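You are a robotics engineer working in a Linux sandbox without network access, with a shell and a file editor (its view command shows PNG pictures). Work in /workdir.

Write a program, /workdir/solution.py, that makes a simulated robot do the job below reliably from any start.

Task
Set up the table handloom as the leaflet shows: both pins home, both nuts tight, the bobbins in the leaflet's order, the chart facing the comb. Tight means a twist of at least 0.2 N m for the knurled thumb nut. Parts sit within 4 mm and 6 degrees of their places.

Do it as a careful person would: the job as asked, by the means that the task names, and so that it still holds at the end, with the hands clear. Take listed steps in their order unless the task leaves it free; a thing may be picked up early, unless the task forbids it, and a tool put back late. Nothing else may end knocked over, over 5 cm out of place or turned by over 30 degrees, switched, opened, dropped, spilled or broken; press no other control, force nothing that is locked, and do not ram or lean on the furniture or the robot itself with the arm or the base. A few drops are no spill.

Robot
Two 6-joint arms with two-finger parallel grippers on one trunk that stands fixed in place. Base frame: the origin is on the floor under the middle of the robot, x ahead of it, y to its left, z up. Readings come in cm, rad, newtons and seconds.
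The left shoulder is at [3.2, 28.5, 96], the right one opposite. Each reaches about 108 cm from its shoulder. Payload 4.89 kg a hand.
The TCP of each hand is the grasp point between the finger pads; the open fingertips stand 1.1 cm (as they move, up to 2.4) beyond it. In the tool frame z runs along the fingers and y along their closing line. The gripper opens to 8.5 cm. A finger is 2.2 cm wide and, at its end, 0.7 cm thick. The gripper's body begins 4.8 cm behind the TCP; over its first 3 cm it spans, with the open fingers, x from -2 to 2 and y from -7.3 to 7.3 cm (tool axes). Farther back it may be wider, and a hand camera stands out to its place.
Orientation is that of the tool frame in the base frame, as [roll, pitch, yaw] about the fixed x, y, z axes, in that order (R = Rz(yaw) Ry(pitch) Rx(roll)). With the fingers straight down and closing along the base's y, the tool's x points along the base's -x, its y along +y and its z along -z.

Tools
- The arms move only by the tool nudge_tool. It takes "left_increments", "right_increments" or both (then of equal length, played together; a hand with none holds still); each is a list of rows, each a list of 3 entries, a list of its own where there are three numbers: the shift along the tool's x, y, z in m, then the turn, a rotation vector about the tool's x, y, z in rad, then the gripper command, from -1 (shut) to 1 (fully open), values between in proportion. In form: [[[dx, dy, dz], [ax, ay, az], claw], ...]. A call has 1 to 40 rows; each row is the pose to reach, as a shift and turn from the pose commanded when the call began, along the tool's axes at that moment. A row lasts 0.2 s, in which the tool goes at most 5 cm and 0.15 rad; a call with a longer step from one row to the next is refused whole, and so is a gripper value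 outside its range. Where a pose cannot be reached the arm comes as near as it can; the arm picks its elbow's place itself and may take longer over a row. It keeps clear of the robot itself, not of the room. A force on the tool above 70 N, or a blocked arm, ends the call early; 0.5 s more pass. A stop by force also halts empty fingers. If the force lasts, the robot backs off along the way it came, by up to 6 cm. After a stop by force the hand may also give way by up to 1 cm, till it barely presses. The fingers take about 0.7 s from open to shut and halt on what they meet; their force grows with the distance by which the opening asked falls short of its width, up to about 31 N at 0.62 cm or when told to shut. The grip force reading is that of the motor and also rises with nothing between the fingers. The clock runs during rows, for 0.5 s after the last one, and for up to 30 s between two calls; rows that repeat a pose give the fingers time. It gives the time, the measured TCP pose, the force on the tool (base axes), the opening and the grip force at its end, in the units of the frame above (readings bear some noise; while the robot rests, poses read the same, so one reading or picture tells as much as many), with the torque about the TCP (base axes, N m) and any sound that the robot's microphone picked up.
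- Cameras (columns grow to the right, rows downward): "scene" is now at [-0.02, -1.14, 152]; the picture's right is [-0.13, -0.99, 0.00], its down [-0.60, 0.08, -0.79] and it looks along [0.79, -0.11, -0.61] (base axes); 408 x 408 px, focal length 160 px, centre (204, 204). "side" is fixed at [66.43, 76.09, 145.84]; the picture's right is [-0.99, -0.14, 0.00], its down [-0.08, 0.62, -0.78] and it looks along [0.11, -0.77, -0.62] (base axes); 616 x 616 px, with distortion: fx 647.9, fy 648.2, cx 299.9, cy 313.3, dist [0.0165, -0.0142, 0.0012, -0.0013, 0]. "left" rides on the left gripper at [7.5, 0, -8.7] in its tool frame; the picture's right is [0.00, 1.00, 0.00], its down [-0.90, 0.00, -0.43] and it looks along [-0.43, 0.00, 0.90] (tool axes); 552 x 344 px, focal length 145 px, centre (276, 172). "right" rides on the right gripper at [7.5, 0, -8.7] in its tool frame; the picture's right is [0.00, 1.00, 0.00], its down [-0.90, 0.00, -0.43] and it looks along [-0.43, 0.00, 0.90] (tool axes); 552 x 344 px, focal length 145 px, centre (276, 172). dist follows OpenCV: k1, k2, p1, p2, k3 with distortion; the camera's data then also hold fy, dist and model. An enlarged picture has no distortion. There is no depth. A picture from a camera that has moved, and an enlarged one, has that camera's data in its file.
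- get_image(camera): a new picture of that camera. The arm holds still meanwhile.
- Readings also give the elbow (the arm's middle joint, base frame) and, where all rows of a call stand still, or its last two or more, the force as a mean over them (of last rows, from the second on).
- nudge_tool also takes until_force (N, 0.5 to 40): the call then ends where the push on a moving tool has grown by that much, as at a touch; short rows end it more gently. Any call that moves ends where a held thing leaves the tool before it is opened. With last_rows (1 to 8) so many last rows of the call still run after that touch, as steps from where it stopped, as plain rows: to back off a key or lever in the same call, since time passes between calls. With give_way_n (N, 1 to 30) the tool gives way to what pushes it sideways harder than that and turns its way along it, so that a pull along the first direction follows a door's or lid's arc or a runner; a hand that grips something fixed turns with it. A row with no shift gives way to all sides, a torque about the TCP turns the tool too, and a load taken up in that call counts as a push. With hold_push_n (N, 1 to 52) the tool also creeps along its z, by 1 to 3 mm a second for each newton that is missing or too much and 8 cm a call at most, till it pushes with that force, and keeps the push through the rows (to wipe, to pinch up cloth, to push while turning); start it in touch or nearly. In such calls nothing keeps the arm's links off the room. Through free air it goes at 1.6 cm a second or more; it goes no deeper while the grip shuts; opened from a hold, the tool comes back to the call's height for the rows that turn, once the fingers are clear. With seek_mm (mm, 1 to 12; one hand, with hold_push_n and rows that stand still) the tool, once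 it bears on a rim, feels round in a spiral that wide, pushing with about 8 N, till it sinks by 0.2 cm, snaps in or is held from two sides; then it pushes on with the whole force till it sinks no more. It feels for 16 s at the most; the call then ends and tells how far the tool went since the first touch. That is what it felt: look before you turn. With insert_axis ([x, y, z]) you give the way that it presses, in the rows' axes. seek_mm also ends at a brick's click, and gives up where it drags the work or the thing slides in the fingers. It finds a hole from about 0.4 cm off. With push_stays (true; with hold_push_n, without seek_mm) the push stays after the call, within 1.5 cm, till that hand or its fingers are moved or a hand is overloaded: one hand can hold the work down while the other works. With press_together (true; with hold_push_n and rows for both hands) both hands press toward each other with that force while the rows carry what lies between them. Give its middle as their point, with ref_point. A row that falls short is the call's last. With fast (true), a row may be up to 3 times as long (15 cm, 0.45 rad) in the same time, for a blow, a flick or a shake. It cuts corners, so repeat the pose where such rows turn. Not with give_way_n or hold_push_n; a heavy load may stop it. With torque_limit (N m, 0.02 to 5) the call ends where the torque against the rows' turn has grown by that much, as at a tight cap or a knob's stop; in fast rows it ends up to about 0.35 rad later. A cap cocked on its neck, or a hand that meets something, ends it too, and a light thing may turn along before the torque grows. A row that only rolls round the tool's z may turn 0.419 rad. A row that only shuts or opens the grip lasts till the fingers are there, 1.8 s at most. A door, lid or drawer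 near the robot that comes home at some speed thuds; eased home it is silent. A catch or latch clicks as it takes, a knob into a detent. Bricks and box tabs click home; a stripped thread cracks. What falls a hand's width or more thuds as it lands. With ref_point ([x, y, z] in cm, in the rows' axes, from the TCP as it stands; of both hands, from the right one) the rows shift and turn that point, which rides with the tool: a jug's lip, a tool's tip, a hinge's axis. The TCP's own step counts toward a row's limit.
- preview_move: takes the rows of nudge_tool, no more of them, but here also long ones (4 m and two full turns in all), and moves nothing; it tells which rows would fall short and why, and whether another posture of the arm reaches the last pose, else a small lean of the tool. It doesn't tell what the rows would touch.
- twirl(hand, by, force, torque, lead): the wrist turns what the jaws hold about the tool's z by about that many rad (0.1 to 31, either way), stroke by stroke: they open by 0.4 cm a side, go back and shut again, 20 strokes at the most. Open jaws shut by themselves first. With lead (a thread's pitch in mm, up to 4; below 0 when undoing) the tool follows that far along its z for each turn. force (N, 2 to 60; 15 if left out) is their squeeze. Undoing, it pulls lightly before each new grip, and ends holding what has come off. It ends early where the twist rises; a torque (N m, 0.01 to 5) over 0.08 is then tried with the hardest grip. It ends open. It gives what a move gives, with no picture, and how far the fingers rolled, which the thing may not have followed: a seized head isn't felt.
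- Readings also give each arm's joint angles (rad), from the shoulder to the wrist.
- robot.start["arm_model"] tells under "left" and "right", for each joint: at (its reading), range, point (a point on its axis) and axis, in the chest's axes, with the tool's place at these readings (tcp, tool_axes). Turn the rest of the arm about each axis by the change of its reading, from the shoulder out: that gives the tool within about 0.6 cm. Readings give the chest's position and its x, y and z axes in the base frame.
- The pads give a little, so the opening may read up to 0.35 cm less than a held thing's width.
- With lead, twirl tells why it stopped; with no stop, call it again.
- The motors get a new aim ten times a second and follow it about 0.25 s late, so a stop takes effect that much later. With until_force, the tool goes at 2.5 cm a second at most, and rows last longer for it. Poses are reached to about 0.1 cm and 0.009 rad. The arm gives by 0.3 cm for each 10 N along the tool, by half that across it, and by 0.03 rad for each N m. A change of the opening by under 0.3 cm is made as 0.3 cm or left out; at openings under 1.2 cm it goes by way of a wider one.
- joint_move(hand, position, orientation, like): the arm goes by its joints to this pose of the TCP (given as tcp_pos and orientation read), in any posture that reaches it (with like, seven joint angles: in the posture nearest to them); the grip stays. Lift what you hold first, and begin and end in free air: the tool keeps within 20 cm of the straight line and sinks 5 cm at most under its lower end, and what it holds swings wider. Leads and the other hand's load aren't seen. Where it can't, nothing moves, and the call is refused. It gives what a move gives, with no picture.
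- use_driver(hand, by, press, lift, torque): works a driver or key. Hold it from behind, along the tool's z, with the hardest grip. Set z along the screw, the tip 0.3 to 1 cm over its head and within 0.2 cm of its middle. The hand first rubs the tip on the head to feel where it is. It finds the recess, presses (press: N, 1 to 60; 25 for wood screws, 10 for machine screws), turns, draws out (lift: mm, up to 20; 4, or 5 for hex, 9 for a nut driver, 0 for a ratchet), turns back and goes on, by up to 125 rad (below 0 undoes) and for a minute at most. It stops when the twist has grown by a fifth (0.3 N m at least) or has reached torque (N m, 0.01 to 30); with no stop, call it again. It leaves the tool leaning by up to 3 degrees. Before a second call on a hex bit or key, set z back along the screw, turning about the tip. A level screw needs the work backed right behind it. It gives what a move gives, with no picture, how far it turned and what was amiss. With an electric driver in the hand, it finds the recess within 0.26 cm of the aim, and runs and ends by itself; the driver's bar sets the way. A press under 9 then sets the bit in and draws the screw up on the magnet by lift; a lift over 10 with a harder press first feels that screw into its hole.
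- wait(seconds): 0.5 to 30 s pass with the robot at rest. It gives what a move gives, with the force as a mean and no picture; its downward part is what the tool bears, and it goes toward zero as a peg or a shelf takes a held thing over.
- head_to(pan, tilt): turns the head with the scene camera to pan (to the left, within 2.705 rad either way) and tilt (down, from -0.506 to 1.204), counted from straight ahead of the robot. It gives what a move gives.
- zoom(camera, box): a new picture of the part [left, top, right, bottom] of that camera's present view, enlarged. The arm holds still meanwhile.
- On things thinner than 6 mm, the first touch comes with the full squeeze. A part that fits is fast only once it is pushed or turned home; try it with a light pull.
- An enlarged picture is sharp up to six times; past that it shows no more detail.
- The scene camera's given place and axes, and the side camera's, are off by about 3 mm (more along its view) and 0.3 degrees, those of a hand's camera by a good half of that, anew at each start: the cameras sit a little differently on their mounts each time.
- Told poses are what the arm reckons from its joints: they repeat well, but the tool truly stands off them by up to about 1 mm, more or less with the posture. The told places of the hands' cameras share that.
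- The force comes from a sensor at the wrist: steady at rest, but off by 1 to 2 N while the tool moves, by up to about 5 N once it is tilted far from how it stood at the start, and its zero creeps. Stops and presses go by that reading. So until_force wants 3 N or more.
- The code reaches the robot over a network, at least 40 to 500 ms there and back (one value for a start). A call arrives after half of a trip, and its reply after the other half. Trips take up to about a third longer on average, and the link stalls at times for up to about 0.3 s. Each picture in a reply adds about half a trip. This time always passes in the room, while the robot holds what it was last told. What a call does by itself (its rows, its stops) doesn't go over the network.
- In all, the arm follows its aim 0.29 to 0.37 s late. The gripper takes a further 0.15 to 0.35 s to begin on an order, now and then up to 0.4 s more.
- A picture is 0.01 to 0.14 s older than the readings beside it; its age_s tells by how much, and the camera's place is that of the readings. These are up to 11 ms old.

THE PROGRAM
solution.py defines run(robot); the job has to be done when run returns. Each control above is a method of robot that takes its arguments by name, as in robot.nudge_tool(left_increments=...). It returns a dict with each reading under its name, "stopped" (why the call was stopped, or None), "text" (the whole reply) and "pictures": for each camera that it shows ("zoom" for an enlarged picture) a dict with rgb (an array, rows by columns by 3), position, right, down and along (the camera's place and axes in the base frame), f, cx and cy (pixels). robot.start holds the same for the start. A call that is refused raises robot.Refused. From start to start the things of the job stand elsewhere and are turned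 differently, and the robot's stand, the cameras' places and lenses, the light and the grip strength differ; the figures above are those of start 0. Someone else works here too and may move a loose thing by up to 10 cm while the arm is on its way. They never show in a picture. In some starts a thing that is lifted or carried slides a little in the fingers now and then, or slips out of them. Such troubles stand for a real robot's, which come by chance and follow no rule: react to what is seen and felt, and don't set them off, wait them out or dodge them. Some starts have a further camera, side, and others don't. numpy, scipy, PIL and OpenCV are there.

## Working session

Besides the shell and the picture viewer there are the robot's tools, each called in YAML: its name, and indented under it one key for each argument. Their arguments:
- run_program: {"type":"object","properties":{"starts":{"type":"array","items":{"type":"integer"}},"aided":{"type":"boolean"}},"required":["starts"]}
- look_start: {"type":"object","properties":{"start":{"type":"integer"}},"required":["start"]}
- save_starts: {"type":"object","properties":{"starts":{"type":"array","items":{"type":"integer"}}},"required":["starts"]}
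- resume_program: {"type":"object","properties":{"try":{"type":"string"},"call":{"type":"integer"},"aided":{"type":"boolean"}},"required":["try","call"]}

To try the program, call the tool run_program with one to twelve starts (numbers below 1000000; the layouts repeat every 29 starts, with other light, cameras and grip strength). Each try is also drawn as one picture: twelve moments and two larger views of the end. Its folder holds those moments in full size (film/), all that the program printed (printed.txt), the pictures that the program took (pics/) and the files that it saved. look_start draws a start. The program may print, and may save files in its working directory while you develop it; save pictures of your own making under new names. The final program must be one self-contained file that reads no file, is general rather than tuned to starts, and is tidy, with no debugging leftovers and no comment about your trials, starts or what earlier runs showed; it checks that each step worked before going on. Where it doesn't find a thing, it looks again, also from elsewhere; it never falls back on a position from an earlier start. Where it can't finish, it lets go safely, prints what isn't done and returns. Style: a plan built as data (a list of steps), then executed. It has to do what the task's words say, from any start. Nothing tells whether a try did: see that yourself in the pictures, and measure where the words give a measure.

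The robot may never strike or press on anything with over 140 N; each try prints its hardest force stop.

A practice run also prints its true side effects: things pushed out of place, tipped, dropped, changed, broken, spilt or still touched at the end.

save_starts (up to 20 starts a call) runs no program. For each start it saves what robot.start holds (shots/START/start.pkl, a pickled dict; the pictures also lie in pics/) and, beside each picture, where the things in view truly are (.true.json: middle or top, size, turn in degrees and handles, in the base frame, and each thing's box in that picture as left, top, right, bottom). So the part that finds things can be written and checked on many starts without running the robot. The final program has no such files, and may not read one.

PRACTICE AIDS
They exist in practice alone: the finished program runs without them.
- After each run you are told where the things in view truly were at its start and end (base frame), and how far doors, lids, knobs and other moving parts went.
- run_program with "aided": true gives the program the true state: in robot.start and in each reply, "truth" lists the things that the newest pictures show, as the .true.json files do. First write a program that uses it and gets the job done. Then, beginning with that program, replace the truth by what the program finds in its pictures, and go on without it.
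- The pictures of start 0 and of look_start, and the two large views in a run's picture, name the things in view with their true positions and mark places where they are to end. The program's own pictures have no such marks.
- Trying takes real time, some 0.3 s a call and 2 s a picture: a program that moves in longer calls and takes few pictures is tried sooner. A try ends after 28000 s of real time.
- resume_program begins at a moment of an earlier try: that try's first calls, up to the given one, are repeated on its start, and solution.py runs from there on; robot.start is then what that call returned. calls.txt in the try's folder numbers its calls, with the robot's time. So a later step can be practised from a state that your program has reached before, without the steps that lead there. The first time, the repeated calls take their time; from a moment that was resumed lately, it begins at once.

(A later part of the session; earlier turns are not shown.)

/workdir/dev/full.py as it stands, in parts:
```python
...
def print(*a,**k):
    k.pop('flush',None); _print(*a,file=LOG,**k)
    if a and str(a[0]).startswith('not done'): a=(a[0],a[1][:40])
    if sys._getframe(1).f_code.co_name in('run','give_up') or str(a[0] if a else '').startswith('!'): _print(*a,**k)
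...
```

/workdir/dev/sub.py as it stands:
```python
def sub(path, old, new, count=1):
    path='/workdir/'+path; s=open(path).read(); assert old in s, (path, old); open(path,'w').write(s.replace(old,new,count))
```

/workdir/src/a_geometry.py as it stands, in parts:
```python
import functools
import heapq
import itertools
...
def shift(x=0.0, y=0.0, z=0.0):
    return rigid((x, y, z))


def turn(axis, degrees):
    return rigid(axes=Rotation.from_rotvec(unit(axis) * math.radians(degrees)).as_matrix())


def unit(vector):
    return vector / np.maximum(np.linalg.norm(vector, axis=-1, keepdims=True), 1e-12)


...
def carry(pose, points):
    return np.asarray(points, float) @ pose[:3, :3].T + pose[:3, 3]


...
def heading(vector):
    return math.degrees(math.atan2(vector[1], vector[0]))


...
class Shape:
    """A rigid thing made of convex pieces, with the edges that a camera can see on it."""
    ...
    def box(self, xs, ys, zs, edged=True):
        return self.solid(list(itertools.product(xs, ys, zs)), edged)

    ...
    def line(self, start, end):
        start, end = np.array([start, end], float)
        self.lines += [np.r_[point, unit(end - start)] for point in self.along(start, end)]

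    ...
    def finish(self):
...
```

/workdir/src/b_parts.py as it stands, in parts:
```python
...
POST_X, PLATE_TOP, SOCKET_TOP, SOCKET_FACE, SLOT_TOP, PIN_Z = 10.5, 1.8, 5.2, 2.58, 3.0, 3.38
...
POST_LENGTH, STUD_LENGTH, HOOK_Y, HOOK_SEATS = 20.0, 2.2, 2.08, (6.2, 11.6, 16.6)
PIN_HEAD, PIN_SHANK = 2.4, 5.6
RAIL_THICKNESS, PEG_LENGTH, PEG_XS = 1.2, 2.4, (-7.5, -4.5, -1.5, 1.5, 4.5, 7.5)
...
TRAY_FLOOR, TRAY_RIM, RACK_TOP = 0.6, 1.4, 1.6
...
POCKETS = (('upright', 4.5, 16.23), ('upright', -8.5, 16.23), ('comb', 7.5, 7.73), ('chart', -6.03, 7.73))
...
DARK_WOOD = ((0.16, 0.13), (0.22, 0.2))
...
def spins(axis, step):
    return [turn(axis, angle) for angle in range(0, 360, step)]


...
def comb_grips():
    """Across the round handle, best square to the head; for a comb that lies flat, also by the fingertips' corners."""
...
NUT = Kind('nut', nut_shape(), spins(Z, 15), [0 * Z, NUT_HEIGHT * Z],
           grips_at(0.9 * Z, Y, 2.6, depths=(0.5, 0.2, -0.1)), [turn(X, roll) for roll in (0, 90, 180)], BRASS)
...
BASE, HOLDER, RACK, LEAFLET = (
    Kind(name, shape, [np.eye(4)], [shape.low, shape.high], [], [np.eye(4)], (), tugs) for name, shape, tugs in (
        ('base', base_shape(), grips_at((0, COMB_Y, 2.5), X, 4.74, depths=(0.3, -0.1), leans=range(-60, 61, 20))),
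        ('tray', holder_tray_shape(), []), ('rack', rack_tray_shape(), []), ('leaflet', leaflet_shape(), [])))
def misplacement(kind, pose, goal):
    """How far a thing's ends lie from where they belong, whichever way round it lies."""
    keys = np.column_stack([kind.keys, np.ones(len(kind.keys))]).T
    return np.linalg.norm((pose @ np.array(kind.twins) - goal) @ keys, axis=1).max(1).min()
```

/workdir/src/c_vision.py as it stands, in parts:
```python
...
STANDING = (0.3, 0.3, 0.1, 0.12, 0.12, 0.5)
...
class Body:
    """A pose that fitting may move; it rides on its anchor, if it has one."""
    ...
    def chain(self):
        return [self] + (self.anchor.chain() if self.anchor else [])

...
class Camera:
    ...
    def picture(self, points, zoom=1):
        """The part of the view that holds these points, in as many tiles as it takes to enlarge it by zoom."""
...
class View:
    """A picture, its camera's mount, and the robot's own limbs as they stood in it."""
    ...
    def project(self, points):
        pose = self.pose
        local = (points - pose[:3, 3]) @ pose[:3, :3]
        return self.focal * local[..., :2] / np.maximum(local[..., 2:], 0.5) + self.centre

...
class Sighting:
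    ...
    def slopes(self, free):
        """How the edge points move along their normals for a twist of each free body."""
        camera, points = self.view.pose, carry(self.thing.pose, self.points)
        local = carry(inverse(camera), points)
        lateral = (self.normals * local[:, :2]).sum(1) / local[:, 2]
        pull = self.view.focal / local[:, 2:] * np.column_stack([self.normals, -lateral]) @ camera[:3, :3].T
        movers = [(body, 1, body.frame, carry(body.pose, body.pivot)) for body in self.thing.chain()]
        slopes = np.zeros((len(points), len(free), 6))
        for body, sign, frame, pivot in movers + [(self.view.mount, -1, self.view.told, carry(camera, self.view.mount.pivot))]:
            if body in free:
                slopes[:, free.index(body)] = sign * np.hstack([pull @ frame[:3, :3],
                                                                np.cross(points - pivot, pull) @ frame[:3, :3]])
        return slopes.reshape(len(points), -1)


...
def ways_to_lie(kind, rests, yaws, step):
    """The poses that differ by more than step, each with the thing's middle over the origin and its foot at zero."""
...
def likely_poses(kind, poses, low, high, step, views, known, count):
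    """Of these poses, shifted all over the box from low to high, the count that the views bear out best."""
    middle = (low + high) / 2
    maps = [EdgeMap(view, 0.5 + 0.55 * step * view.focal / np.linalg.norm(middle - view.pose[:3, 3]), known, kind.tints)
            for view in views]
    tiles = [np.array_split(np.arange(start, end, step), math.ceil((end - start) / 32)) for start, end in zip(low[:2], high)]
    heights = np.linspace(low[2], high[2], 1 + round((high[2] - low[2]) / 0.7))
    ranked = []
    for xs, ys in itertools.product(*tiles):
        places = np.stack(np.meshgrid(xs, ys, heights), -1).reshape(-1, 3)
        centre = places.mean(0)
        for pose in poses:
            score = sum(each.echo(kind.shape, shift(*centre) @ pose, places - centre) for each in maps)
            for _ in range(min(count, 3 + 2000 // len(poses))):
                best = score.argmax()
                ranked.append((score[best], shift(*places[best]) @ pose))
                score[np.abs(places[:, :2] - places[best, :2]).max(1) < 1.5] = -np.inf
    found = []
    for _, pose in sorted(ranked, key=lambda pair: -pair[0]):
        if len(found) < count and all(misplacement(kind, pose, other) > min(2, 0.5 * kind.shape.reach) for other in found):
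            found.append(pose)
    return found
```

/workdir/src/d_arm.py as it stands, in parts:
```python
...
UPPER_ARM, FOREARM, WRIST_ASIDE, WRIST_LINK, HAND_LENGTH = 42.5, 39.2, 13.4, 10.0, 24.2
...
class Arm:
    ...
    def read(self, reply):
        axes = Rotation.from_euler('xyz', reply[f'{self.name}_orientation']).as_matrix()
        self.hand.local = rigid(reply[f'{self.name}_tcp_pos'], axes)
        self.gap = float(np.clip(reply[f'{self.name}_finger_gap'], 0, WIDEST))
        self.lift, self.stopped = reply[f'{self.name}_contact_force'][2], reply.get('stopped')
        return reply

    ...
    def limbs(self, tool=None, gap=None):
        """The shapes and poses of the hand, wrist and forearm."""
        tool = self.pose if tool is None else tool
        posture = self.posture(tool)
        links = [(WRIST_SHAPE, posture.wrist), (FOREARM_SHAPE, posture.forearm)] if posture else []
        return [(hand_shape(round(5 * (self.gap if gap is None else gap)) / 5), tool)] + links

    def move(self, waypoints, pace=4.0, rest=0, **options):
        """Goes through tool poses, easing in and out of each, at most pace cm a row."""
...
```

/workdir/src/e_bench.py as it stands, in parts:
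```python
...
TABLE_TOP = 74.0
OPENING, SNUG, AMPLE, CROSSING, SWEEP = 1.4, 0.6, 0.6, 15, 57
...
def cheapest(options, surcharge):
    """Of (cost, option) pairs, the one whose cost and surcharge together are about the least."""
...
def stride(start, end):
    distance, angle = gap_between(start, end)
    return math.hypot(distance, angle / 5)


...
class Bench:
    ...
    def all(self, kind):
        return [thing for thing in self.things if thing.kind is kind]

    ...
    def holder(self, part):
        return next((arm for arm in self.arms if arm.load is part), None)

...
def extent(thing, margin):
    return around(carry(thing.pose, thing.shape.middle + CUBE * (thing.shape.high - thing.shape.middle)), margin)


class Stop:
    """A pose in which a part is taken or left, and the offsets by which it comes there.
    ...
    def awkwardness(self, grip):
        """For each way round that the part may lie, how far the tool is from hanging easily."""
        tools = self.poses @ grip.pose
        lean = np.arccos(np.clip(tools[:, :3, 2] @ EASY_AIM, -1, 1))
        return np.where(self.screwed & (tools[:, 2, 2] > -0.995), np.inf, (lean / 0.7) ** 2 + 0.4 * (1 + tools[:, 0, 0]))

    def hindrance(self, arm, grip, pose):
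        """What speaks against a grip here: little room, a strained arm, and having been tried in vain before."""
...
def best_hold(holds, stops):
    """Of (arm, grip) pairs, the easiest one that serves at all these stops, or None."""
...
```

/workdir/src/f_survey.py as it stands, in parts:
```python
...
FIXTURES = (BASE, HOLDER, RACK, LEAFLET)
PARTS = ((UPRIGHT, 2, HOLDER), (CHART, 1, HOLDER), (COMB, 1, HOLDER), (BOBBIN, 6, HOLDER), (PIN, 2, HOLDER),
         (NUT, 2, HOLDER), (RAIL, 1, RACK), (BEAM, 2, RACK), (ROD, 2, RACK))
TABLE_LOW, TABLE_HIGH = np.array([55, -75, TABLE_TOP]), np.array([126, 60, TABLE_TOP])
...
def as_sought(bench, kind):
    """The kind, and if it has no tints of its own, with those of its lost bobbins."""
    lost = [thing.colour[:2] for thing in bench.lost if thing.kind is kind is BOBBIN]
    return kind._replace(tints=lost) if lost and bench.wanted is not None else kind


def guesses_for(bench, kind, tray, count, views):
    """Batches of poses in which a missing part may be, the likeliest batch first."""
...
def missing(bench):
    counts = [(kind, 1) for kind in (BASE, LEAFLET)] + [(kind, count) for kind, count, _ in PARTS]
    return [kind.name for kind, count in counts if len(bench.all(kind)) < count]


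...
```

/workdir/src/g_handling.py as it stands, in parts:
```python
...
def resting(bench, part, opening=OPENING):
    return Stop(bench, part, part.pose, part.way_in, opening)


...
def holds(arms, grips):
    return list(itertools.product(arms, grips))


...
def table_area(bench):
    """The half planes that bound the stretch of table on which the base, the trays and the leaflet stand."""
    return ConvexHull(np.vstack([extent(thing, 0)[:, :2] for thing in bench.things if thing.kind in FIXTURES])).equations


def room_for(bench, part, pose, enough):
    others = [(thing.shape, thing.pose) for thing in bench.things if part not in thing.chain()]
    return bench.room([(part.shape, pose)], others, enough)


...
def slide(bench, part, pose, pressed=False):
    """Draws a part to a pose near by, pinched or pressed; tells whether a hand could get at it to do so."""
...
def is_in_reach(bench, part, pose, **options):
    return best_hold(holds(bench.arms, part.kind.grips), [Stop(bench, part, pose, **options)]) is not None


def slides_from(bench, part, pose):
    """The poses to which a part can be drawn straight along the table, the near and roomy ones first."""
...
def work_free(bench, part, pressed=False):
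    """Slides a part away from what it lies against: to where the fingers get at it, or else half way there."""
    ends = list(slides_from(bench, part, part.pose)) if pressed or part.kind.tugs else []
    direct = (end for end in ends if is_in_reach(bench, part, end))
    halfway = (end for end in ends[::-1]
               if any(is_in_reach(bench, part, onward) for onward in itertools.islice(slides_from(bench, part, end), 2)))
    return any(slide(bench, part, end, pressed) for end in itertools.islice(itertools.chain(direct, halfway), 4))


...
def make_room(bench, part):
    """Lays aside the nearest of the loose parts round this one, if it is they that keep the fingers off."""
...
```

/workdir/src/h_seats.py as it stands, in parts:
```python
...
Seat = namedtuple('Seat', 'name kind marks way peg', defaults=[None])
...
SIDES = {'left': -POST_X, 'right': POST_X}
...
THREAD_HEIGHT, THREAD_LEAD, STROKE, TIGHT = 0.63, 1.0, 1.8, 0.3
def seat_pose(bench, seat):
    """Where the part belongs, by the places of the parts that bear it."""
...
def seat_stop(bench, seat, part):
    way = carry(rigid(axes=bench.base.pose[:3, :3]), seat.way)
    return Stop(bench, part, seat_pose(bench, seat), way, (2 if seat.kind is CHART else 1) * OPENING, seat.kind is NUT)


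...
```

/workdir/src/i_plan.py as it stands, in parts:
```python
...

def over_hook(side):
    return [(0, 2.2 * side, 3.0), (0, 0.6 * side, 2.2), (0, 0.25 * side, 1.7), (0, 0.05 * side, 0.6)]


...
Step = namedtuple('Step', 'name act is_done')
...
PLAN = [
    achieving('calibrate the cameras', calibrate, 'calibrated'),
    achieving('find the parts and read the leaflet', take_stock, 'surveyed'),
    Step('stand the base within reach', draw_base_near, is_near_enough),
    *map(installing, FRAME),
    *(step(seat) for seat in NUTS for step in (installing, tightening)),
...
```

```bash
cd /workdir && cp -r src bak/src_045 && awk 'length>120{print FILENAME":"FNR":"length": "$0}' src/*.py; python3 -m pyflakes solution.py 2>&1 | head; python3 --version
```

```text
src/a_geometry.py:163:121:         self.edges = np.vstack([creases[(buried < 8) | ((buried > 8) & (buried < 15))], np.reshape(self.lines, (-1, 6))])
src/b_parts.py:231:127: COMB = Kind('comb', comb_shape(), spins(Z, 180), [-1.8 * X, 1.8 * X, 8 * Z], comb_grips(), [np.eye(4), turn(X, 90)], DARK_WOOD)
src/c_vision.py:104:124:         tiles = [self.robot.zoom(camera=self.name, box=np.r_[at, at + tile].tolist())['pictures']['zoom'] for at in corners]
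src/c_vision.py:201:127:         for body, sign, frame, pivot in movers + [(self.view.mount, -1, self.view.told, carry(camera, self.view.mount.pivot))]:
src/c_vision.py:256:125:             cv2.fillConvexPoly(unexplained, cv2.convexHull(np.int32(view.project(carry(thing.pose, thing.shape.skin)))), 0.3)
src/c_vision.py:277:122:         x, y, depth = np.float32(carry(back @ pose, points).T[:, :, None]) + np.float32(back[:3, :3] @ offsets.T)[:, None]
src/c_vision.py:278:122:         scale, (cx, cy) = self.view.focal / self.pool / np.maximum(depth, 1), np.float32(self.view.centre / self.pool + 1)
src/c_vision.py:301:122:     rests = ways_to_lie(kind, [turn(Y, pitch) @ roll @ lying for pitch in slopes for roll in spins(X, 30)], [0], step / 2)
src/c_vision.py:310:125:     tiles = [np.array_split(np.arange(start, end, step), math.ceil((end - start) / 32)) for start, end in zip(low[:2], high)]
src/c_vision.py:324:123:         if len(found) < count and all(misplacement(kind, pose, other) > min(2, 0.5 * kind.shape.reach) for other in found):
src/d_arm.py:96:123:         elbow = math.acos(np.clip((out ** 2 + up ** 2 - UPPER_ARM ** 2 - FOREARM ** 2) / (2 * UPPER_ARM * FOREARM), -1, 1))
src/d_arm.py:99:122:         sway, roll = math.asin(np.clip(axes[1, 2], -1, 1)), self.side * math.atan2(-link @ axes[:, 1], -link @ axes[:, 0])
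src/d_arm.py:103:128:         forearm = frame @ shift(UPPER_ARM * math.sin(lift), 0, UPPER_ARM * math.cos(lift)) @ turn(Y, math.degrees(lift + elbow))
src/e_bench.py:10:121: ROOM_SHAPE = Shape(50).box((30, 160), (-110, 110), (-8, 0), False).box((106, 160), (-110, 110), (50, 90), False).finish()
src/e_bench.py:187:121:         return np.where(self.screwed & (tools[:, 2, 2] > -0.995), np.inf, (lean / 0.7) ** 2 + 0.4 * (1 + tools[:, 0, 0]))
src/e_bench.py:203:131:         return 2 * (AMPLE - room) + max(map(strain, postures)) + 0.7 * sum(stride(tool, other) < 2.5 for other in self.bench.tried)
src/e_bench.py:209:125:             self.known[key] = cheapest(zip(self.awkwardness(grip), self.poses), lambda pose: self.hindrance(arm, grip, pose))
src/f_survey.py:40:121:     shots = [(arm.camera, 3, [(x, y * arm.side, TABLE_TOP) for x in (56, 102) for y in (-12, 62)]) for arm in bench.arms]
src/f_survey.py:103:128:     pockets = [tray.pose @ shift(x, y, TRAY_FLOOR) for tray in bench.all(HOLDER) for name, x, y in POCKETS if name == kind.name]
src/f_survey.py:109:128:     return [pose @ shift(x=side * (reach - 4)) @ turn(Y, -side * heading((8 - reach, SLOT_TOP - PLATE_TOP))) @ shift(x=4 * side)
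src/f_survey.py:122:122:         low, high = (np.clip(corner, TABLE_LOW, TABLE_HIGH) + height * Z for corner, height in ((low, foot), (high, top)))
src/f_survey.py:124:124:         guesses = likely_poses(as_sought(bench, kind), poses, low, high, step, views, others, count + 6 + len(poses) // 200)
src/f_survey.py:245:121:     """Counts the best of the (merit, part) candidates to the things on the bench, till there are enough of each kind."""
src/f_survey.py:254:126:     searches = [(kind, itertools.islice(guesses_for(bench, kind, tray, count, views), rounds)) for kind, count, tray in PARTS]
src/f_survey.py:256:131:     while batches := [(kind, batch) for kind, search in searches if kind.name in missing(bench) and (batch := next(search, None))]:
src/f_survey.py:269:122:         view, copy = View(camera.picture(panel), camera.mount, bench.limbs()), Body(leaflet.pose, STANDING, leaflet.shape)
src/g_handling.py:92:122:         arm.move([shift(*offset) @ tool for offset in [*source.way[1:], 0 * Z]], pace=0.5, until_force=10 if stuck else 4)
src/g_handling.py:106:121:     return ConvexHull(np.vstack([extent(thing, 0)[:, :2] for thing in bench.things if thing.kind in FIXTURES])).equations
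src/g_handling.py:122:128:     return (np.c_[foot, np.ones(len(foot))] @ table_area(bench).T).max() < 0.5 and room_for(bench, part, pose, margin) >= margin
src/g_handling.py:157:121:     """Picks the part up, if any grip gets at it: best so that it can go on to the goal, or else be laid a better way up.
src/g_handling.py:218:121:                if any(is_in_reach(bench, part, onward) for onward in itertools.islice(slides_from(bench, part, end), 2)))
src/g_handling.py:239:123:     """Puts the held part on a free spot or back (that first, if so told), where it can be taken on to the goal, if any."""
src/g_handling.py:256:123:     """Lets go of a part that the hand cannot set down squarely, aslant and just over a free spot, to find its own rest."""
src/g_handling.py:274:129:             offer = Stop(bench, part, tool @ part.local, (), blockers=giver.limbs(tool) + giver.limbs(tool, giver.gap + OPENING))
src/g_handling.py:328:124:             if not (bench.holder(part) or work_free(bench, part) or make_room(bench, part) or work_free(bench, part, True)):
src/h_seats.py:84:123:         arm.move([shift(*offset) @ home for offset in way[::-1] if offset @ outward > short - 0.1] or [arm.pose], pace=1.0)
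src/h_seats.py:116:121:     The seat has the benefit of the doubt, the more so against the loose fit, which may slide along the line of sight."""
src/h_seats.py:123:124:     home, outward = seat_pose(bench, seat) @ shift(z=THREAD_HEIGHT * screwed_on), unit(seat_stop(bench, seat, part).way[-1])
src/h_seats.py:157:136:         return bench.holder(part) or best_hold(holds(bench.arms, part.kind.grips), [seat_stop(bench, seat, part), resting(bench, part)])
src/h_seats.py:162:121:     parts.sort(key=lambda part: 0 if bench.holder(part) else np.linalg.norm(part.middle - seat_pose(bench, seat)[:3, 3]))
src/i_plan.py:20:122:     *(Seat(f'{side} pin', PIN, [('base', (x, -SOCKET_FACE, PIN_Z))], [(0, -PIN_SHANK - 1.2, 0), (0, -PIN_SHANK - 0.3, 0)])
src/i_plan.py:32:121: NUTS = [Seat(f'{side} nut', NUT, [(f'{side} upright', (0, 0, POST_LENGTH + RAIL_THICKNESS))], [(0, 0, 2.6), (0, 0, 1.4)])
src/i_plan.py:64:121:     return Step(f'put the {seat.name} in place', functools.partial(install, seat), lambda bench: seat.name in bench.loom)
python3.13: No module named pyflakes
Python 3.13.15
```

```bash
cd /workdir && cat dev/sub.py && cat > /tmp/tidy.py <<'E'
exec(open('/workdir/dev/sub.py').read())
sub('src/a_geometry.py','''import functools
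import heapq''','''"""Sets up the table handloom as its leaflet shows.

Every part has a small model whose edges are fitted to the pictures. The job is PLAN, the list of steps at the end of
this file; each step looks whether it has worked, and after a trouble the table is surveyed anew.
"""
import functools
import heapq''')
sub('src/a_geometry.py','''        self.edges = np.vstack([creases[(buried < 8) | ((buried > 8) & (buried < 15))], np.reshape(self.lines, (-1, 6))])
''','''        showing = (buried < 8) | ((buried > 8) & (buried < 15))
        self.edges = np.vstack([creases[showing], np.reshape(self.lines, (-1, 6))])
''')
sub('src/b_parts.py','''8 * Z], comb_grips(), [np.eye(4), turn(X, 90)], DARK_WOOD)''','''8 * Z],
            comb_grips(), [np.eye(4), turn(X, 90)], DARK_WOOD)''')
sub('src/c_vision.py','''        tiles = [self.robot.zoom(camera=self.name, box=np.r_[at, at + tile].tolist())['pictures']['zoom'] for at in corners]
''','''        boxes = [np.r_[at, at + tile].tolist() for at in corners]
        tiles = [self.robot.zoom(camera=self.name, box=box)['pictures']['zoom'] for box in boxes]
''')
sub('src/c_vision.py','''        slopes = np.zeros((len(points), len(free), 6))
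        for body, sign, frame, pivot in movers + [(self.view.mount, -1, self.view.told, carry(camera, self.view.mount.pivot))]:
''','''        movers.append((self.view.mount, -1, self.view.told, carry(camera, self.view.mount.pivot)))
        slopes = np.zeros((len(points), len(free), 6))
        for body, sign, frame, pivot in movers:
''')
sub('src/c_vision.py','''            cv2.fillConvexPoly(unexplained, cv2.convexHull(np.int32(view.project(carry(thing.pose, thing.shape.skin)))), 0.3)
''','''            pixels = np.int32(view.project(carry(thing.pose, thing.shape.skin)))
            cv2.fillConvexPoly(unexplained, cv2.convexHull(pixels), 0.3)
''')
sub('src/c_vision.py','''        x, y, depth = np.float32(carry(back @ pose, points).T[:, :, None]) + np.float32(back[:3, :3] @ offsets.T)[:, None]
        scale, (cx, cy) = self.view.focal / self.pool / np.maximum(depth, 1), np.float32(self.view.centre / self.pool + 1)
''','''        points, offsets = np.float32(carry(back @ pose, points).T), np.float32(back[:3, :3] @ offsets.T)
        x, y, depth = points[:, :, None] + offsets[:, None]
        scale = self.view.focal / self.pool / np.maximum(depth, 1)
        cx, cy = np.float32(self.view.centre / self.pool + 1)
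''')
sub('src/c_vision.py','''    rests = ways_to_lie(kind, [turn(Y, pitch) @ roll @ lying for pitch in slopes for roll in spins(X, 30)], [0], step / 2)
''','''    tilts = [turn(Y, pitch) @ roll @ lying for pitch in slopes for roll in spins(X, 30)]
    rests = ways_to_lie(kind, tilts, [0], step / 2)
''')
sub('src/c_vision.py','''    tiles = [np.array_split(np.arange(start, end, step), math.ceil((end - start) / 32)) for start, end in zip(low[:2], high)]
''','''    tiles = [np.array_split(np.arange(start, end, step), math.ceil((end - start) / 32))
             for start, end in zip(low[:2], high)]
''')
sub('src/c_vision.py','''    found = []
    for _, pose in sorted(ranked, key=lambda pair: -pair[0]):
        if len(found) < count and all(misplacement(kind, pose, other) > min(2, 0.5 * kind.shape.reach) for other in found):
''','''    found, apart = [], min(2, 0.5 * kind.shape.reach)
    for _, pose in sorted(ranked, key=lambda pair: -pair[0]):
        if len(found) < count and all(misplacement(kind, pose, other) > apart for other in found):
''')
sub('src/d_arm.py','''        elbow = math.acos(np.clip((out ** 2 + up ** 2 - UPPER_ARM ** 2 - FOREARM ** 2) / (2 * UPPER_ARM * FOREARM), -1, 1))
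''','''        stretch = (out ** 2 + up ** 2 - UPPER_ARM ** 2 - FOREARM ** 2) / (2 * UPPER_ARM * FOREARM)
        elbow = math.acos(np.clip(stretch, -1, 1))
''')
sub('src/d_arm.py','''        sway, roll = math.asin(np.clip(axes[1, 2], -1, 1)), self.side * math.atan2(-link @ axes[:, 1], -link @ axes[:, 0])
''','''        sway = math.asin(np.clip(axes[1, 2], -1, 1))
        roll = self.side * math.atan2(-link @ axes[:, 1], -link @ axes[:, 0])
''')
sub('src/d_arm.py','''        forearm = frame @ shift(UPPER_ARM * math.sin(lift), 0, UPPER_ARM * math.cos(lift)) @ turn(Y, math.degrees(lift + elbow))
''','''        forearm = frame @ turn(Y, math.degrees(lift)) @ shift(z=UPPER_ARM) @ turn(Y, math.degrees(elbow))
''')
sub('src/e_bench.py','''ROOM_SHAPE = Shape(50).box((30, 160), (-110, 110), (-8, 0), False).box((106, 160), (-110, 110), (50, 90), False).finish()''',
'''ROOM_SHAPE = (Shape(50).box((30, 160), (-110, 110), (-8, 0), False)
              .box((106, 160), (-110, 110), (50, 90), False).finish())''')
sub('src/e_bench.py','''        return np.where(self.screwed & (tools[:, 2, 2] > -0.995), np.inf, (lean / 0.7) ** 2 + 0.4 * (1 + tools[:, 0, 0]))
''','''        costs = (lean / 0.7) ** 2 + 0.4 * (1 + tools[:, 0, 0])
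        return np.where(self.screwed & (tools[:, 2, 2] > -0.995), np.inf, costs)
''')
sub('src/e_bench.py','''        return 2 * (AMPLE - room) + max(map(strain, postures)) + 0.7 * sum(stride(tool, other) < 2.5 for other in self.bench.tried)
''','''        failures = sum(stride(tool, other) < 2.5 for other in self.bench.tried)
        return 2 * (AMPLE - room) + max(map(strain, postures)) + 0.7 * failures
''')
sub('src/e_bench.py','''            self.known[key] = cheapest(zip(self.awkwardness(grip), self.poses), lambda pose: self.hindrance(arm, grip, pose))
''','''            options = zip(self.awkwardness(grip), self.poses)
            self.known[key] = cheapest(options, functools.partial(self.hindrance, arm, grip))
''')
sub('src/f_survey.py','''    shots = [(arm.camera, 3, [(x, y * arm.side, TABLE_TOP) for x in (56, 102) for y in (-12, 62)]) for arm in bench.arms]
''','''    shots = [(arm.camera, 3, [(x, y * arm.side, TABLE_TOP) for x in (56, 102) for y in (-12, 62)])
             for arm in bench.arms]
''')
sub('src/f_survey.py','''    pockets = [tray.pose @ shift(x, y, TRAY_FLOOR) for tray in bench.all(HOLDER) for name, x, y in POCKETS if name == kind.name]
''','''    pockets = [tray.pose @ shift(x, y, TRAY_FLOOR)
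               for tray in bench.all(HOLDER) for name, x, y in POCKETS if name == kind.name]
''')
sub('src/f_survey.py','''    return [pose @ shift(x=side * (reach - 4)) @ turn(Y, -side * heading((8 - reach, SLOT_TOP - PLATE_TOP))) @ shift(x=4 * side)
            for side in (-1, 1) for reach in (1, 2.5, 4)]
''','''    slopes = [(reach, heading((8 - reach, SLOT_TOP - PLATE_TOP))) for reach in (1, 2.5, 4)]
    return [pose @ shift(x=side * (reach - 4)) @ turn(Y, -side * slope) @ shift(x=4 * side)
            for side in (-1, 1) for reach, slope in slopes]
''')
sub('src/f_survey.py','''        low, high = (np.clip(corner, TABLE_LOW, TABLE_HIGH) + height * Z for corner, height in ((low, foot), (high, top)))
        others = [thing for thing in bench.things if thing.kind not in (BASE, HOLDER, RACK)]
        guesses = likely_poses(as_sought(bench, kind), poses, low, high, step, views, others, count + 6 + len(poses) // 200)
''','''        low, high = np.clip([low, high], TABLE_LOW, TABLE_HIGH) + np.outer((foot, top), Z)
        others = [thing for thing in bench.things if thing.kind not in (BASE, HOLDER, RACK)]
        number = count + 6 + len(poses) // 200
        guesses = likely_poses(as_sought(bench, kind), poses, low, high, step, views, others, number)
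''')
sub('src/f_survey.py','''"""Counts the best of the (merit, part) candidates to the things on the bench, till there are enough of each kind."""''',
'''"""Adds the best of the (merit, part) candidates to the things on the bench, till there are enough of each."""''')
sub('src/f_survey.py','''    searches = [(kind, itertools.islice(guesses_for(bench, kind, tray, count, views), rounds)) for kind, count, tray in PARTS]
    candidates = []
    while batches := [(kind, batch) for kind, search in searches if kind.name in missing(bench) and (batch := next(search, None))]:
''','''    searches = [(kind, itertools.islice(guesses_for(bench, kind, tray, count, views), rounds))
                for kind, count, tray in PARTS]
    candidates = []
    while batches := [(kind, batch) for kind, search in searches
                      if kind.name in missing(bench) and (batch := next(search, None))]:
''')
sub('src/f_survey.py','''        view, copy = View(camera.picture(panel), camera.mount, bench.limbs()), Body(leaflet.pose, STANDING, leaflet.shape)
''','''        view = View(camera.picture(panel), camera.mount, bench.limbs())
        copy = Body(leaflet.pose, STANDING, leaflet.shape)
''')
sub('src/g_handling.py','''        arm.move([shift(*offset) @ tool for offset in [*source.way[1:], 0 * Z]], pace=0.5, until_force=10 if stuck else 4)
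''','''        way_back = [shift(*offset) @ tool for offset in [*source.way[1:], 0 * Z]]
        arm.move(way_back, pace=0.5, until_force=10 if stuck else 4)
''')
sub('src/g_handling.py','''    return ConvexHull(np.vstack([extent(thing, 0)[:, :2] for thing in bench.things if thing.kind in FIXTURES])).equations
''','''    corners = [extent(thing, 0)[:, :2] for thing in bench.things if thing.kind in FIXTURES]
    return ConvexHull(np.vstack(corners)).equations
''')
sub('src/g_handling.py','''    return (np.c_[foot, np.ones(len(foot))] @ table_area(bench).T).max() < 0.5 and room_for(bench, part, pose, margin) >= margin
''','''    overhang = (np.c_[foot, np.ones(len(foot))] @ table_area(bench).T).max()
    return overhang < 0.5 and room_for(bench, part, pose, margin) >= margin
''')
sub('src/g_handling.py','''"""Picks the part up, if any grip gets at it: best so that it can go on to the goal, or else be laid a better way up.
''','''"""Picks the part up, if any grip gets at it: best so that it can go on to the goal, or be laid a better way up.
''')
sub('src/g_handling.py','''    ends = list(slides_from(bench, part, part.pose)) if pressed or part.kind.tugs else []
    direct = (end for end in ends if is_in_reach(bench, part, end))
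    halfway = (end for end in ends[::-1]
               if any(is_in_reach(bench, part, onward) for onward in itertools.islice(slides_from(bench, part, end), 2)))
    return any(slide(bench, part, end, pressed) for end in itertools.islice(itertools.chain(direct, halfway), 4))
''','''    def leads_on(end):
        return any(is_in_reach(bench, part, onward) for onward in itertools.islice(slides_from(bench, part, end), 2))

    ends = list(slides_from(bench, part, part.pose)) if pressed or part.kind.tugs else []
    direct, halfway = (end for end in ends if is_in_reach(bench, part, end)), filter(leads_on, ends[::-1])
    return any(slide(bench, part, end, pressed) for end in itertools.islice(itertools.chain(direct, halfway), 4))
''')
sub('src/g_handling.py','''"""Puts the held part on a free spot or back (that first, if so told), where it can be taken on to the goal, if any."""''',
'''"""Puts the held part on a free spot or back (that first, if so told), where it can be taken on to any goal."""''')
sub('src/g_handling.py','''"""Lets go of a part that the hand cannot set down squarely, aslant and just over a free spot, to find its own rest."""''',
'''"""Lets go of a part that the hand cannot set down squarely, aslant and just over a free spot."""''')
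sub('src/g_handling.py','''            offer = Stop(bench, part, tool @ part.local, (), blockers=giver.limbs(tool) + giver.limbs(tool, giver.gap + OPENING))
''','''            blockers = giver.limbs(tool) + giver.limbs(tool, giver.gap + OPENING)
            offer = Stop(bench, part, tool @ part.local, (), blockers=blockers)
''')
sub('src/g_handling.py','''            if not (bench.holder(part) or work_free(bench, part) or make_room(bench, part) or work_free(bench, part, True)):
''','''            if not (bench.holder(part) or work_free(bench, part) or make_room(bench, part)
                    or work_free(bench, part, pressed=True)):
''')
sub('src/h_seats.py','''        arm.move([shift(*offset) @ home for offset in way[::-1] if offset @ outward > short - 0.1] or [arm.pose], pace=1.0)
''','''        way_out = [shift(*offset) @ home for offset in way[::-1] if offset @ outward > short - 0.1]
        arm.move(way_out or [arm.pose], pace=1.0)
''')
sub('src/h_seats.py','''    The seat has the benefit of the doubt, the more so against the loose fit, which may slide along the line of sight."""''',
'''    The seat has the benefit of the doubt, most of all against the loose fit, which may slide along the sight line."""''')
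sub('src/h_seats.py','''    home, outward = seat_pose(bench, seat) @ shift(z=THREAD_HEIGHT * screwed_on), unit(seat_stop(bench, seat, part).way[-1])
''','''    home = seat_pose(bench, seat) @ shift(z=THREAD_HEIGHT * screwed_on)
    outward = unit(seat_stop(bench, seat, part).way[-1])
''')
sub('src/h_seats.py','''        return bench.holder(part) or best_hold(holds(bench.arms, part.kind.grips), [seat_stop(bench, seat, part), resting(bench, part)])
''','''        stops = [seat_stop(bench, seat, part), resting(bench, part)]
        return bench.holder(part) or best_hold(holds(bench.arms, part.kind.grips), stops)
''')
sub('src/h_seats.py','''np.linalg.norm(part.middle - seat_pose(bench, seat)[:3, 3]))
    return next''','''math.dist(part.middle, seat_pose(bench, seat)[:3, 3]))
    return next''')
sub('src/i_plan.py','''[('base', (x, -SOCKET_FACE, PIN_Z))], [(0, -PIN_SHANK - 1.2, 0), (0, -PIN_SHANK - 0.3, 0)])
''','''[('base', (x, -SOCKET_FACE, PIN_Z))], from_the_front(PIN_SHANK))
''')
sub('src/i_plan.py','''def over_hook(side):''','''def from_the_front(depth):
    return [(0, -depth - 1.2, 0), (0, -depth - 0.3, 0)]


def over_hook(side):''')
sub('src/i_plan.py','''NUTS = [Seat(f'{side} nut', NUT, [(f'{side} upright', (0, 0, POST_LENGTH + RAIL_THICKNESS))], [(0, 0, 2.6), (0, 0, 1.4)])
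        for side in SIDES]''','''NUTS = [Seat(f'{side} nut', NUT, [(f'{side} upright', (0, 0, POST_LENGTH + RAIL_THICKNESS))],
             [(0, 0, 2.6), (0, 0, 1.4)]) for side in SIDES]''')
sub('src/i_plan.py','''    return Step(f'put the {seat.name} in place', functools.partial(install, seat), lambda bench: seat.name in bench.loom)
''','''    return Step(f'put the {seat.name} in place', functools.partial(install, seat),
                lambda bench: seat.name in bench.loom)
''')
E
python3 /tmp/tidy.py && python3 dev/build.py && awk 'length>120{print FILENAME":"FNR":"length}' src/*.py; python3 - <<'E'
# names defined but never used / used but never defined
import ast,re,builtins
s=open('/workdir/solution.py').read(); t=ast.parse(s)
defs=set()
for n in ast.walk(t):
    if isinstance(n,(ast.FunctionDef,ast.ClassDef)): defs.add(n.name)
for n in t.body:
    if isinstance(n,ast.Assign):
        defs|={x.id for tg in n.targets for x in ast.walk(tg) if isinstance(x,ast.Name)}
    if isinstance(n,(ast.Import,ast.ImportFrom)): defs|={a.asname or a.name for a in n.names}
print('unused',[d for d in defs if len(re.findall(r'\b'+d+r'\b',s))<2])
stored={n.id for n in ast.walk(t) if isinstance(n,ast.Name) and isinstance(n.ctx,ast.Store)}|{a.arg for n in ast.walk(t) if isinstance(n,ast.arguments) for a in n.args+n.kwonlyargs+[x for x in (n.vararg,n.kwarg) if x]}|{n.name for n in ast.walk(t) if isinstance(n,ast.ExceptHandler)}
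print('undefined',{n.id for n in ast.walk(t) if isinstance(n,ast.Name)}-stored-defs-set(dir(builtins)))
print([l for l in s.splitlines() if 'print(' in l or 'open(' in l])
E
```

```text
def sub(path, old, new, count=1):
    path='/workdir/'+path; s=open(path).read(); assert old in s, (path, old); open(path,'w').write(s.replace(old,new,count))
unused ['run']
undefined set()
["            print(f'clearing the {arm.name} hand: {trouble}')", "            print(f'{steps[0].name}: {trouble}')", "        print('not done:', '; '.join(step.name for step in steps if step is not PLAN[1] or len(bench.loom) < 2))", "        print('the loom is set up')"]
```

```bash
cd /workdir && (OFF=211 OMP_NUM_THREADS=1 timeout 400 python3 dev/s9.py 043_start438/36 > /tmp/s9.txt 2>&1 & OMP_NUM_THREADS=1 timeout 400 python3 dev/dry.py 7 21 > /tmp/dryB.txt 2>&1; wait); cut -c1-200 /tmp/s9.txt /tmp/dryB.txt
```

```text
== 043_start438/36 3 overviews
  60s sought ['chart'] left ['chart'] 
  21s sought ['chart'] left [] 
   + chart s0.74/5.7 [62.1 -6.1 75.2] tilt86 [ 0.11 -0.03  1.04] {}
     x chart m0.53 s0.63/5.3 [79.2 34.8 74.6] tilt90 [-0.02 -0.    1.08] {'tray': -0.23, 'nut': -0.21}
     x chart m0.52 s0.62/5.3 [ 64.7 -28.   75.2] tilt91 [-0.02  0.01  0.94] {'rack': -0.38}
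     x chart m0.52 s0.62/5.1 [ 64.7 -28.   75.2] tilt90 [-0.02  0.01  0.94] {'rack': -0.43}
     x chart m0.46 s0.56/5.1 [ 85.8 -27.   75.3] tilt86 [-0.01  0.01  1.01] {'rack': -0.24}
== 7   lay_down right False;  hand_over right True; slow put the head rail in place 15; robot 1074.2 cpu 41
== 21   draw_base_near [ 1.23 -6.46  0.  ][ 0.  0. 12.] False;  lay_down left True;  lay_down left True; robot 1112.8 cpu 42
```

run_program:
  starts: [500]

```text
start 500: the program ran to its end; ended at 1466 s after 575 calls; force stops 0; side effects: none; picture: runs/045_start500/film.png
truly, at the start (base frame, cm): loom base middle [73.3, 3.6, 76.6], turned -88.0 degrees; locking pin middle [63.0, 40.0, 75.4], turned 0.0 degrees; loom upright middle [85.5, 29.0, 85.7], turned -90.0 degrees; locking pin middle [63.0, 26.5, 75.4], turned 0.0 degrees; loom upright middle [85.5, 42.0, 85.7], turned -90.0 degrees; warp beam middle [74.6, -23.1, 76.7], turned 4.0 degrees; warp beam middle [74.8, -28.1, 76.7], turned 3.0 degrees; head rail middle [77.6, -15.0, 76.3], turned 33.0 degrees; heddle rod middle [73.4, -46.1, 75.4], turned -126.0 degrees; red wool bobbin middle [69.3, 31.3, 76.4], turned -90.0 degrees; blue wool bobbin middle [69.3, 26.9, 76.4], turned -90.0 degrees; yellow wool bobbin middle [69.3, 40.1, 76.4], turned -90.0 degrees; cream wool bobbin middle [69.3, 44.5, 76.4], turned -90.0 degrees; green wool bobbin middle [69.3, 22.5, 76.4], turned -90.0 degrees; black wool bobbin middle [69.3, 35.7, 76.4], turned -90.0 degrees; carpet chart middle [77.0, 39.5, 79.6], turned -90.0 degrees
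truly, at the end (base frame, cm): loom base middle [73.5, 3.6, 76.6], turned -89.0 degrees; locking pin middle [72.8, -6.8, 77.3], turned -89.0 degrees; loom upright middle [73.2, 14.1, 86.9], turned -89.0 degrees; locking pin middle [72.3, 14.1, 77.3], turned -88.0 degrees; loom upright middle [73.7, -6.9, 86.9], turned -89.0 degrees; warp beam middle [71.3, 3.5, 82.5], turned -89.0 degrees; warp beam middle [71.4, 3.5, 92.9], turned -88.0 degrees; head rail middle [73.5, 3.6, 97.6], turned 92.0 degrees; heddle rod middle [75.5, 3.6, 87.9], turned 92.0 degrees; red wool bobbin middle [73.2, 11.1, 98.8], turned -164.0 degrees; blue wool bobbin middle [73.4, 5.1, 98.8], turned -118.0 degrees; yellow wool bobbin middle [73.6, 2.1, 98.8], turned -58.0 degrees; cream wool bobbin middle [73.4, 8.1, 98.8], turned 107.0 degrees; green wool bobbin middle [73.6, -0.9, 98.8], turned -110.0 degrees; black wool bobbin middle [73.8, -3.9, 98.8], turned 25.0 degrees; carpet chart middle [79.2, 3.8, 80.8], turned -89.0 degrees
put the head rail in place: the fingers missed the head rail
the loom is set up
```

View /workdir/runs/045_start500/film.png

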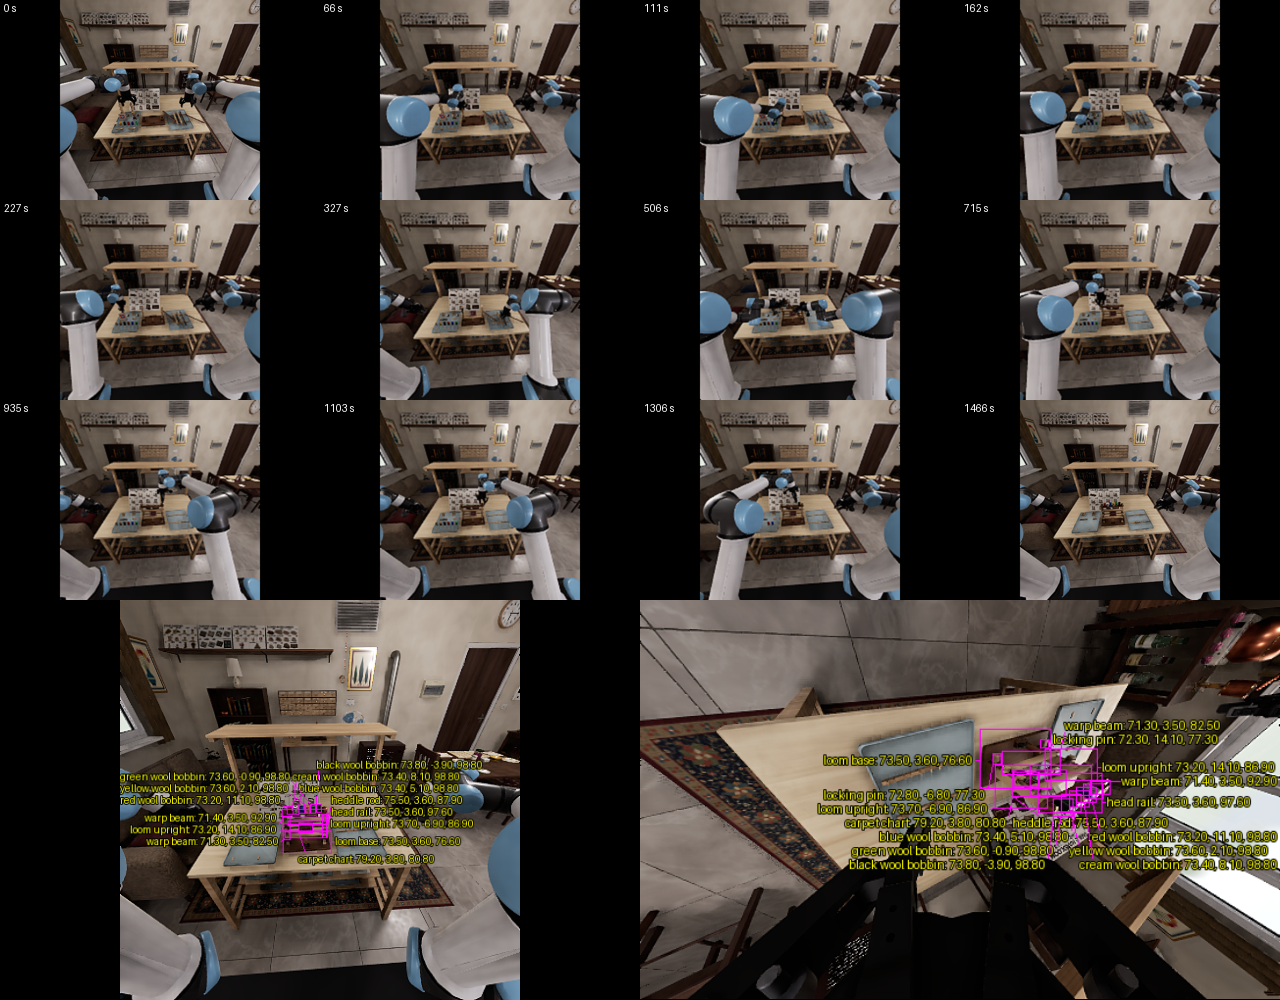

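```bash
cd /workdir && cp solution.py bak/solution_045.py && ls runs/045_start500/film
```

```text
00_0s.png
01_66s.png
02_111s.png
03_162s.png
04_227s.png
05_327s.png
06_506s.png
07_715s.png
08_935s.png
09_1103s.png
10_1306s.png
11_1466s.png
```

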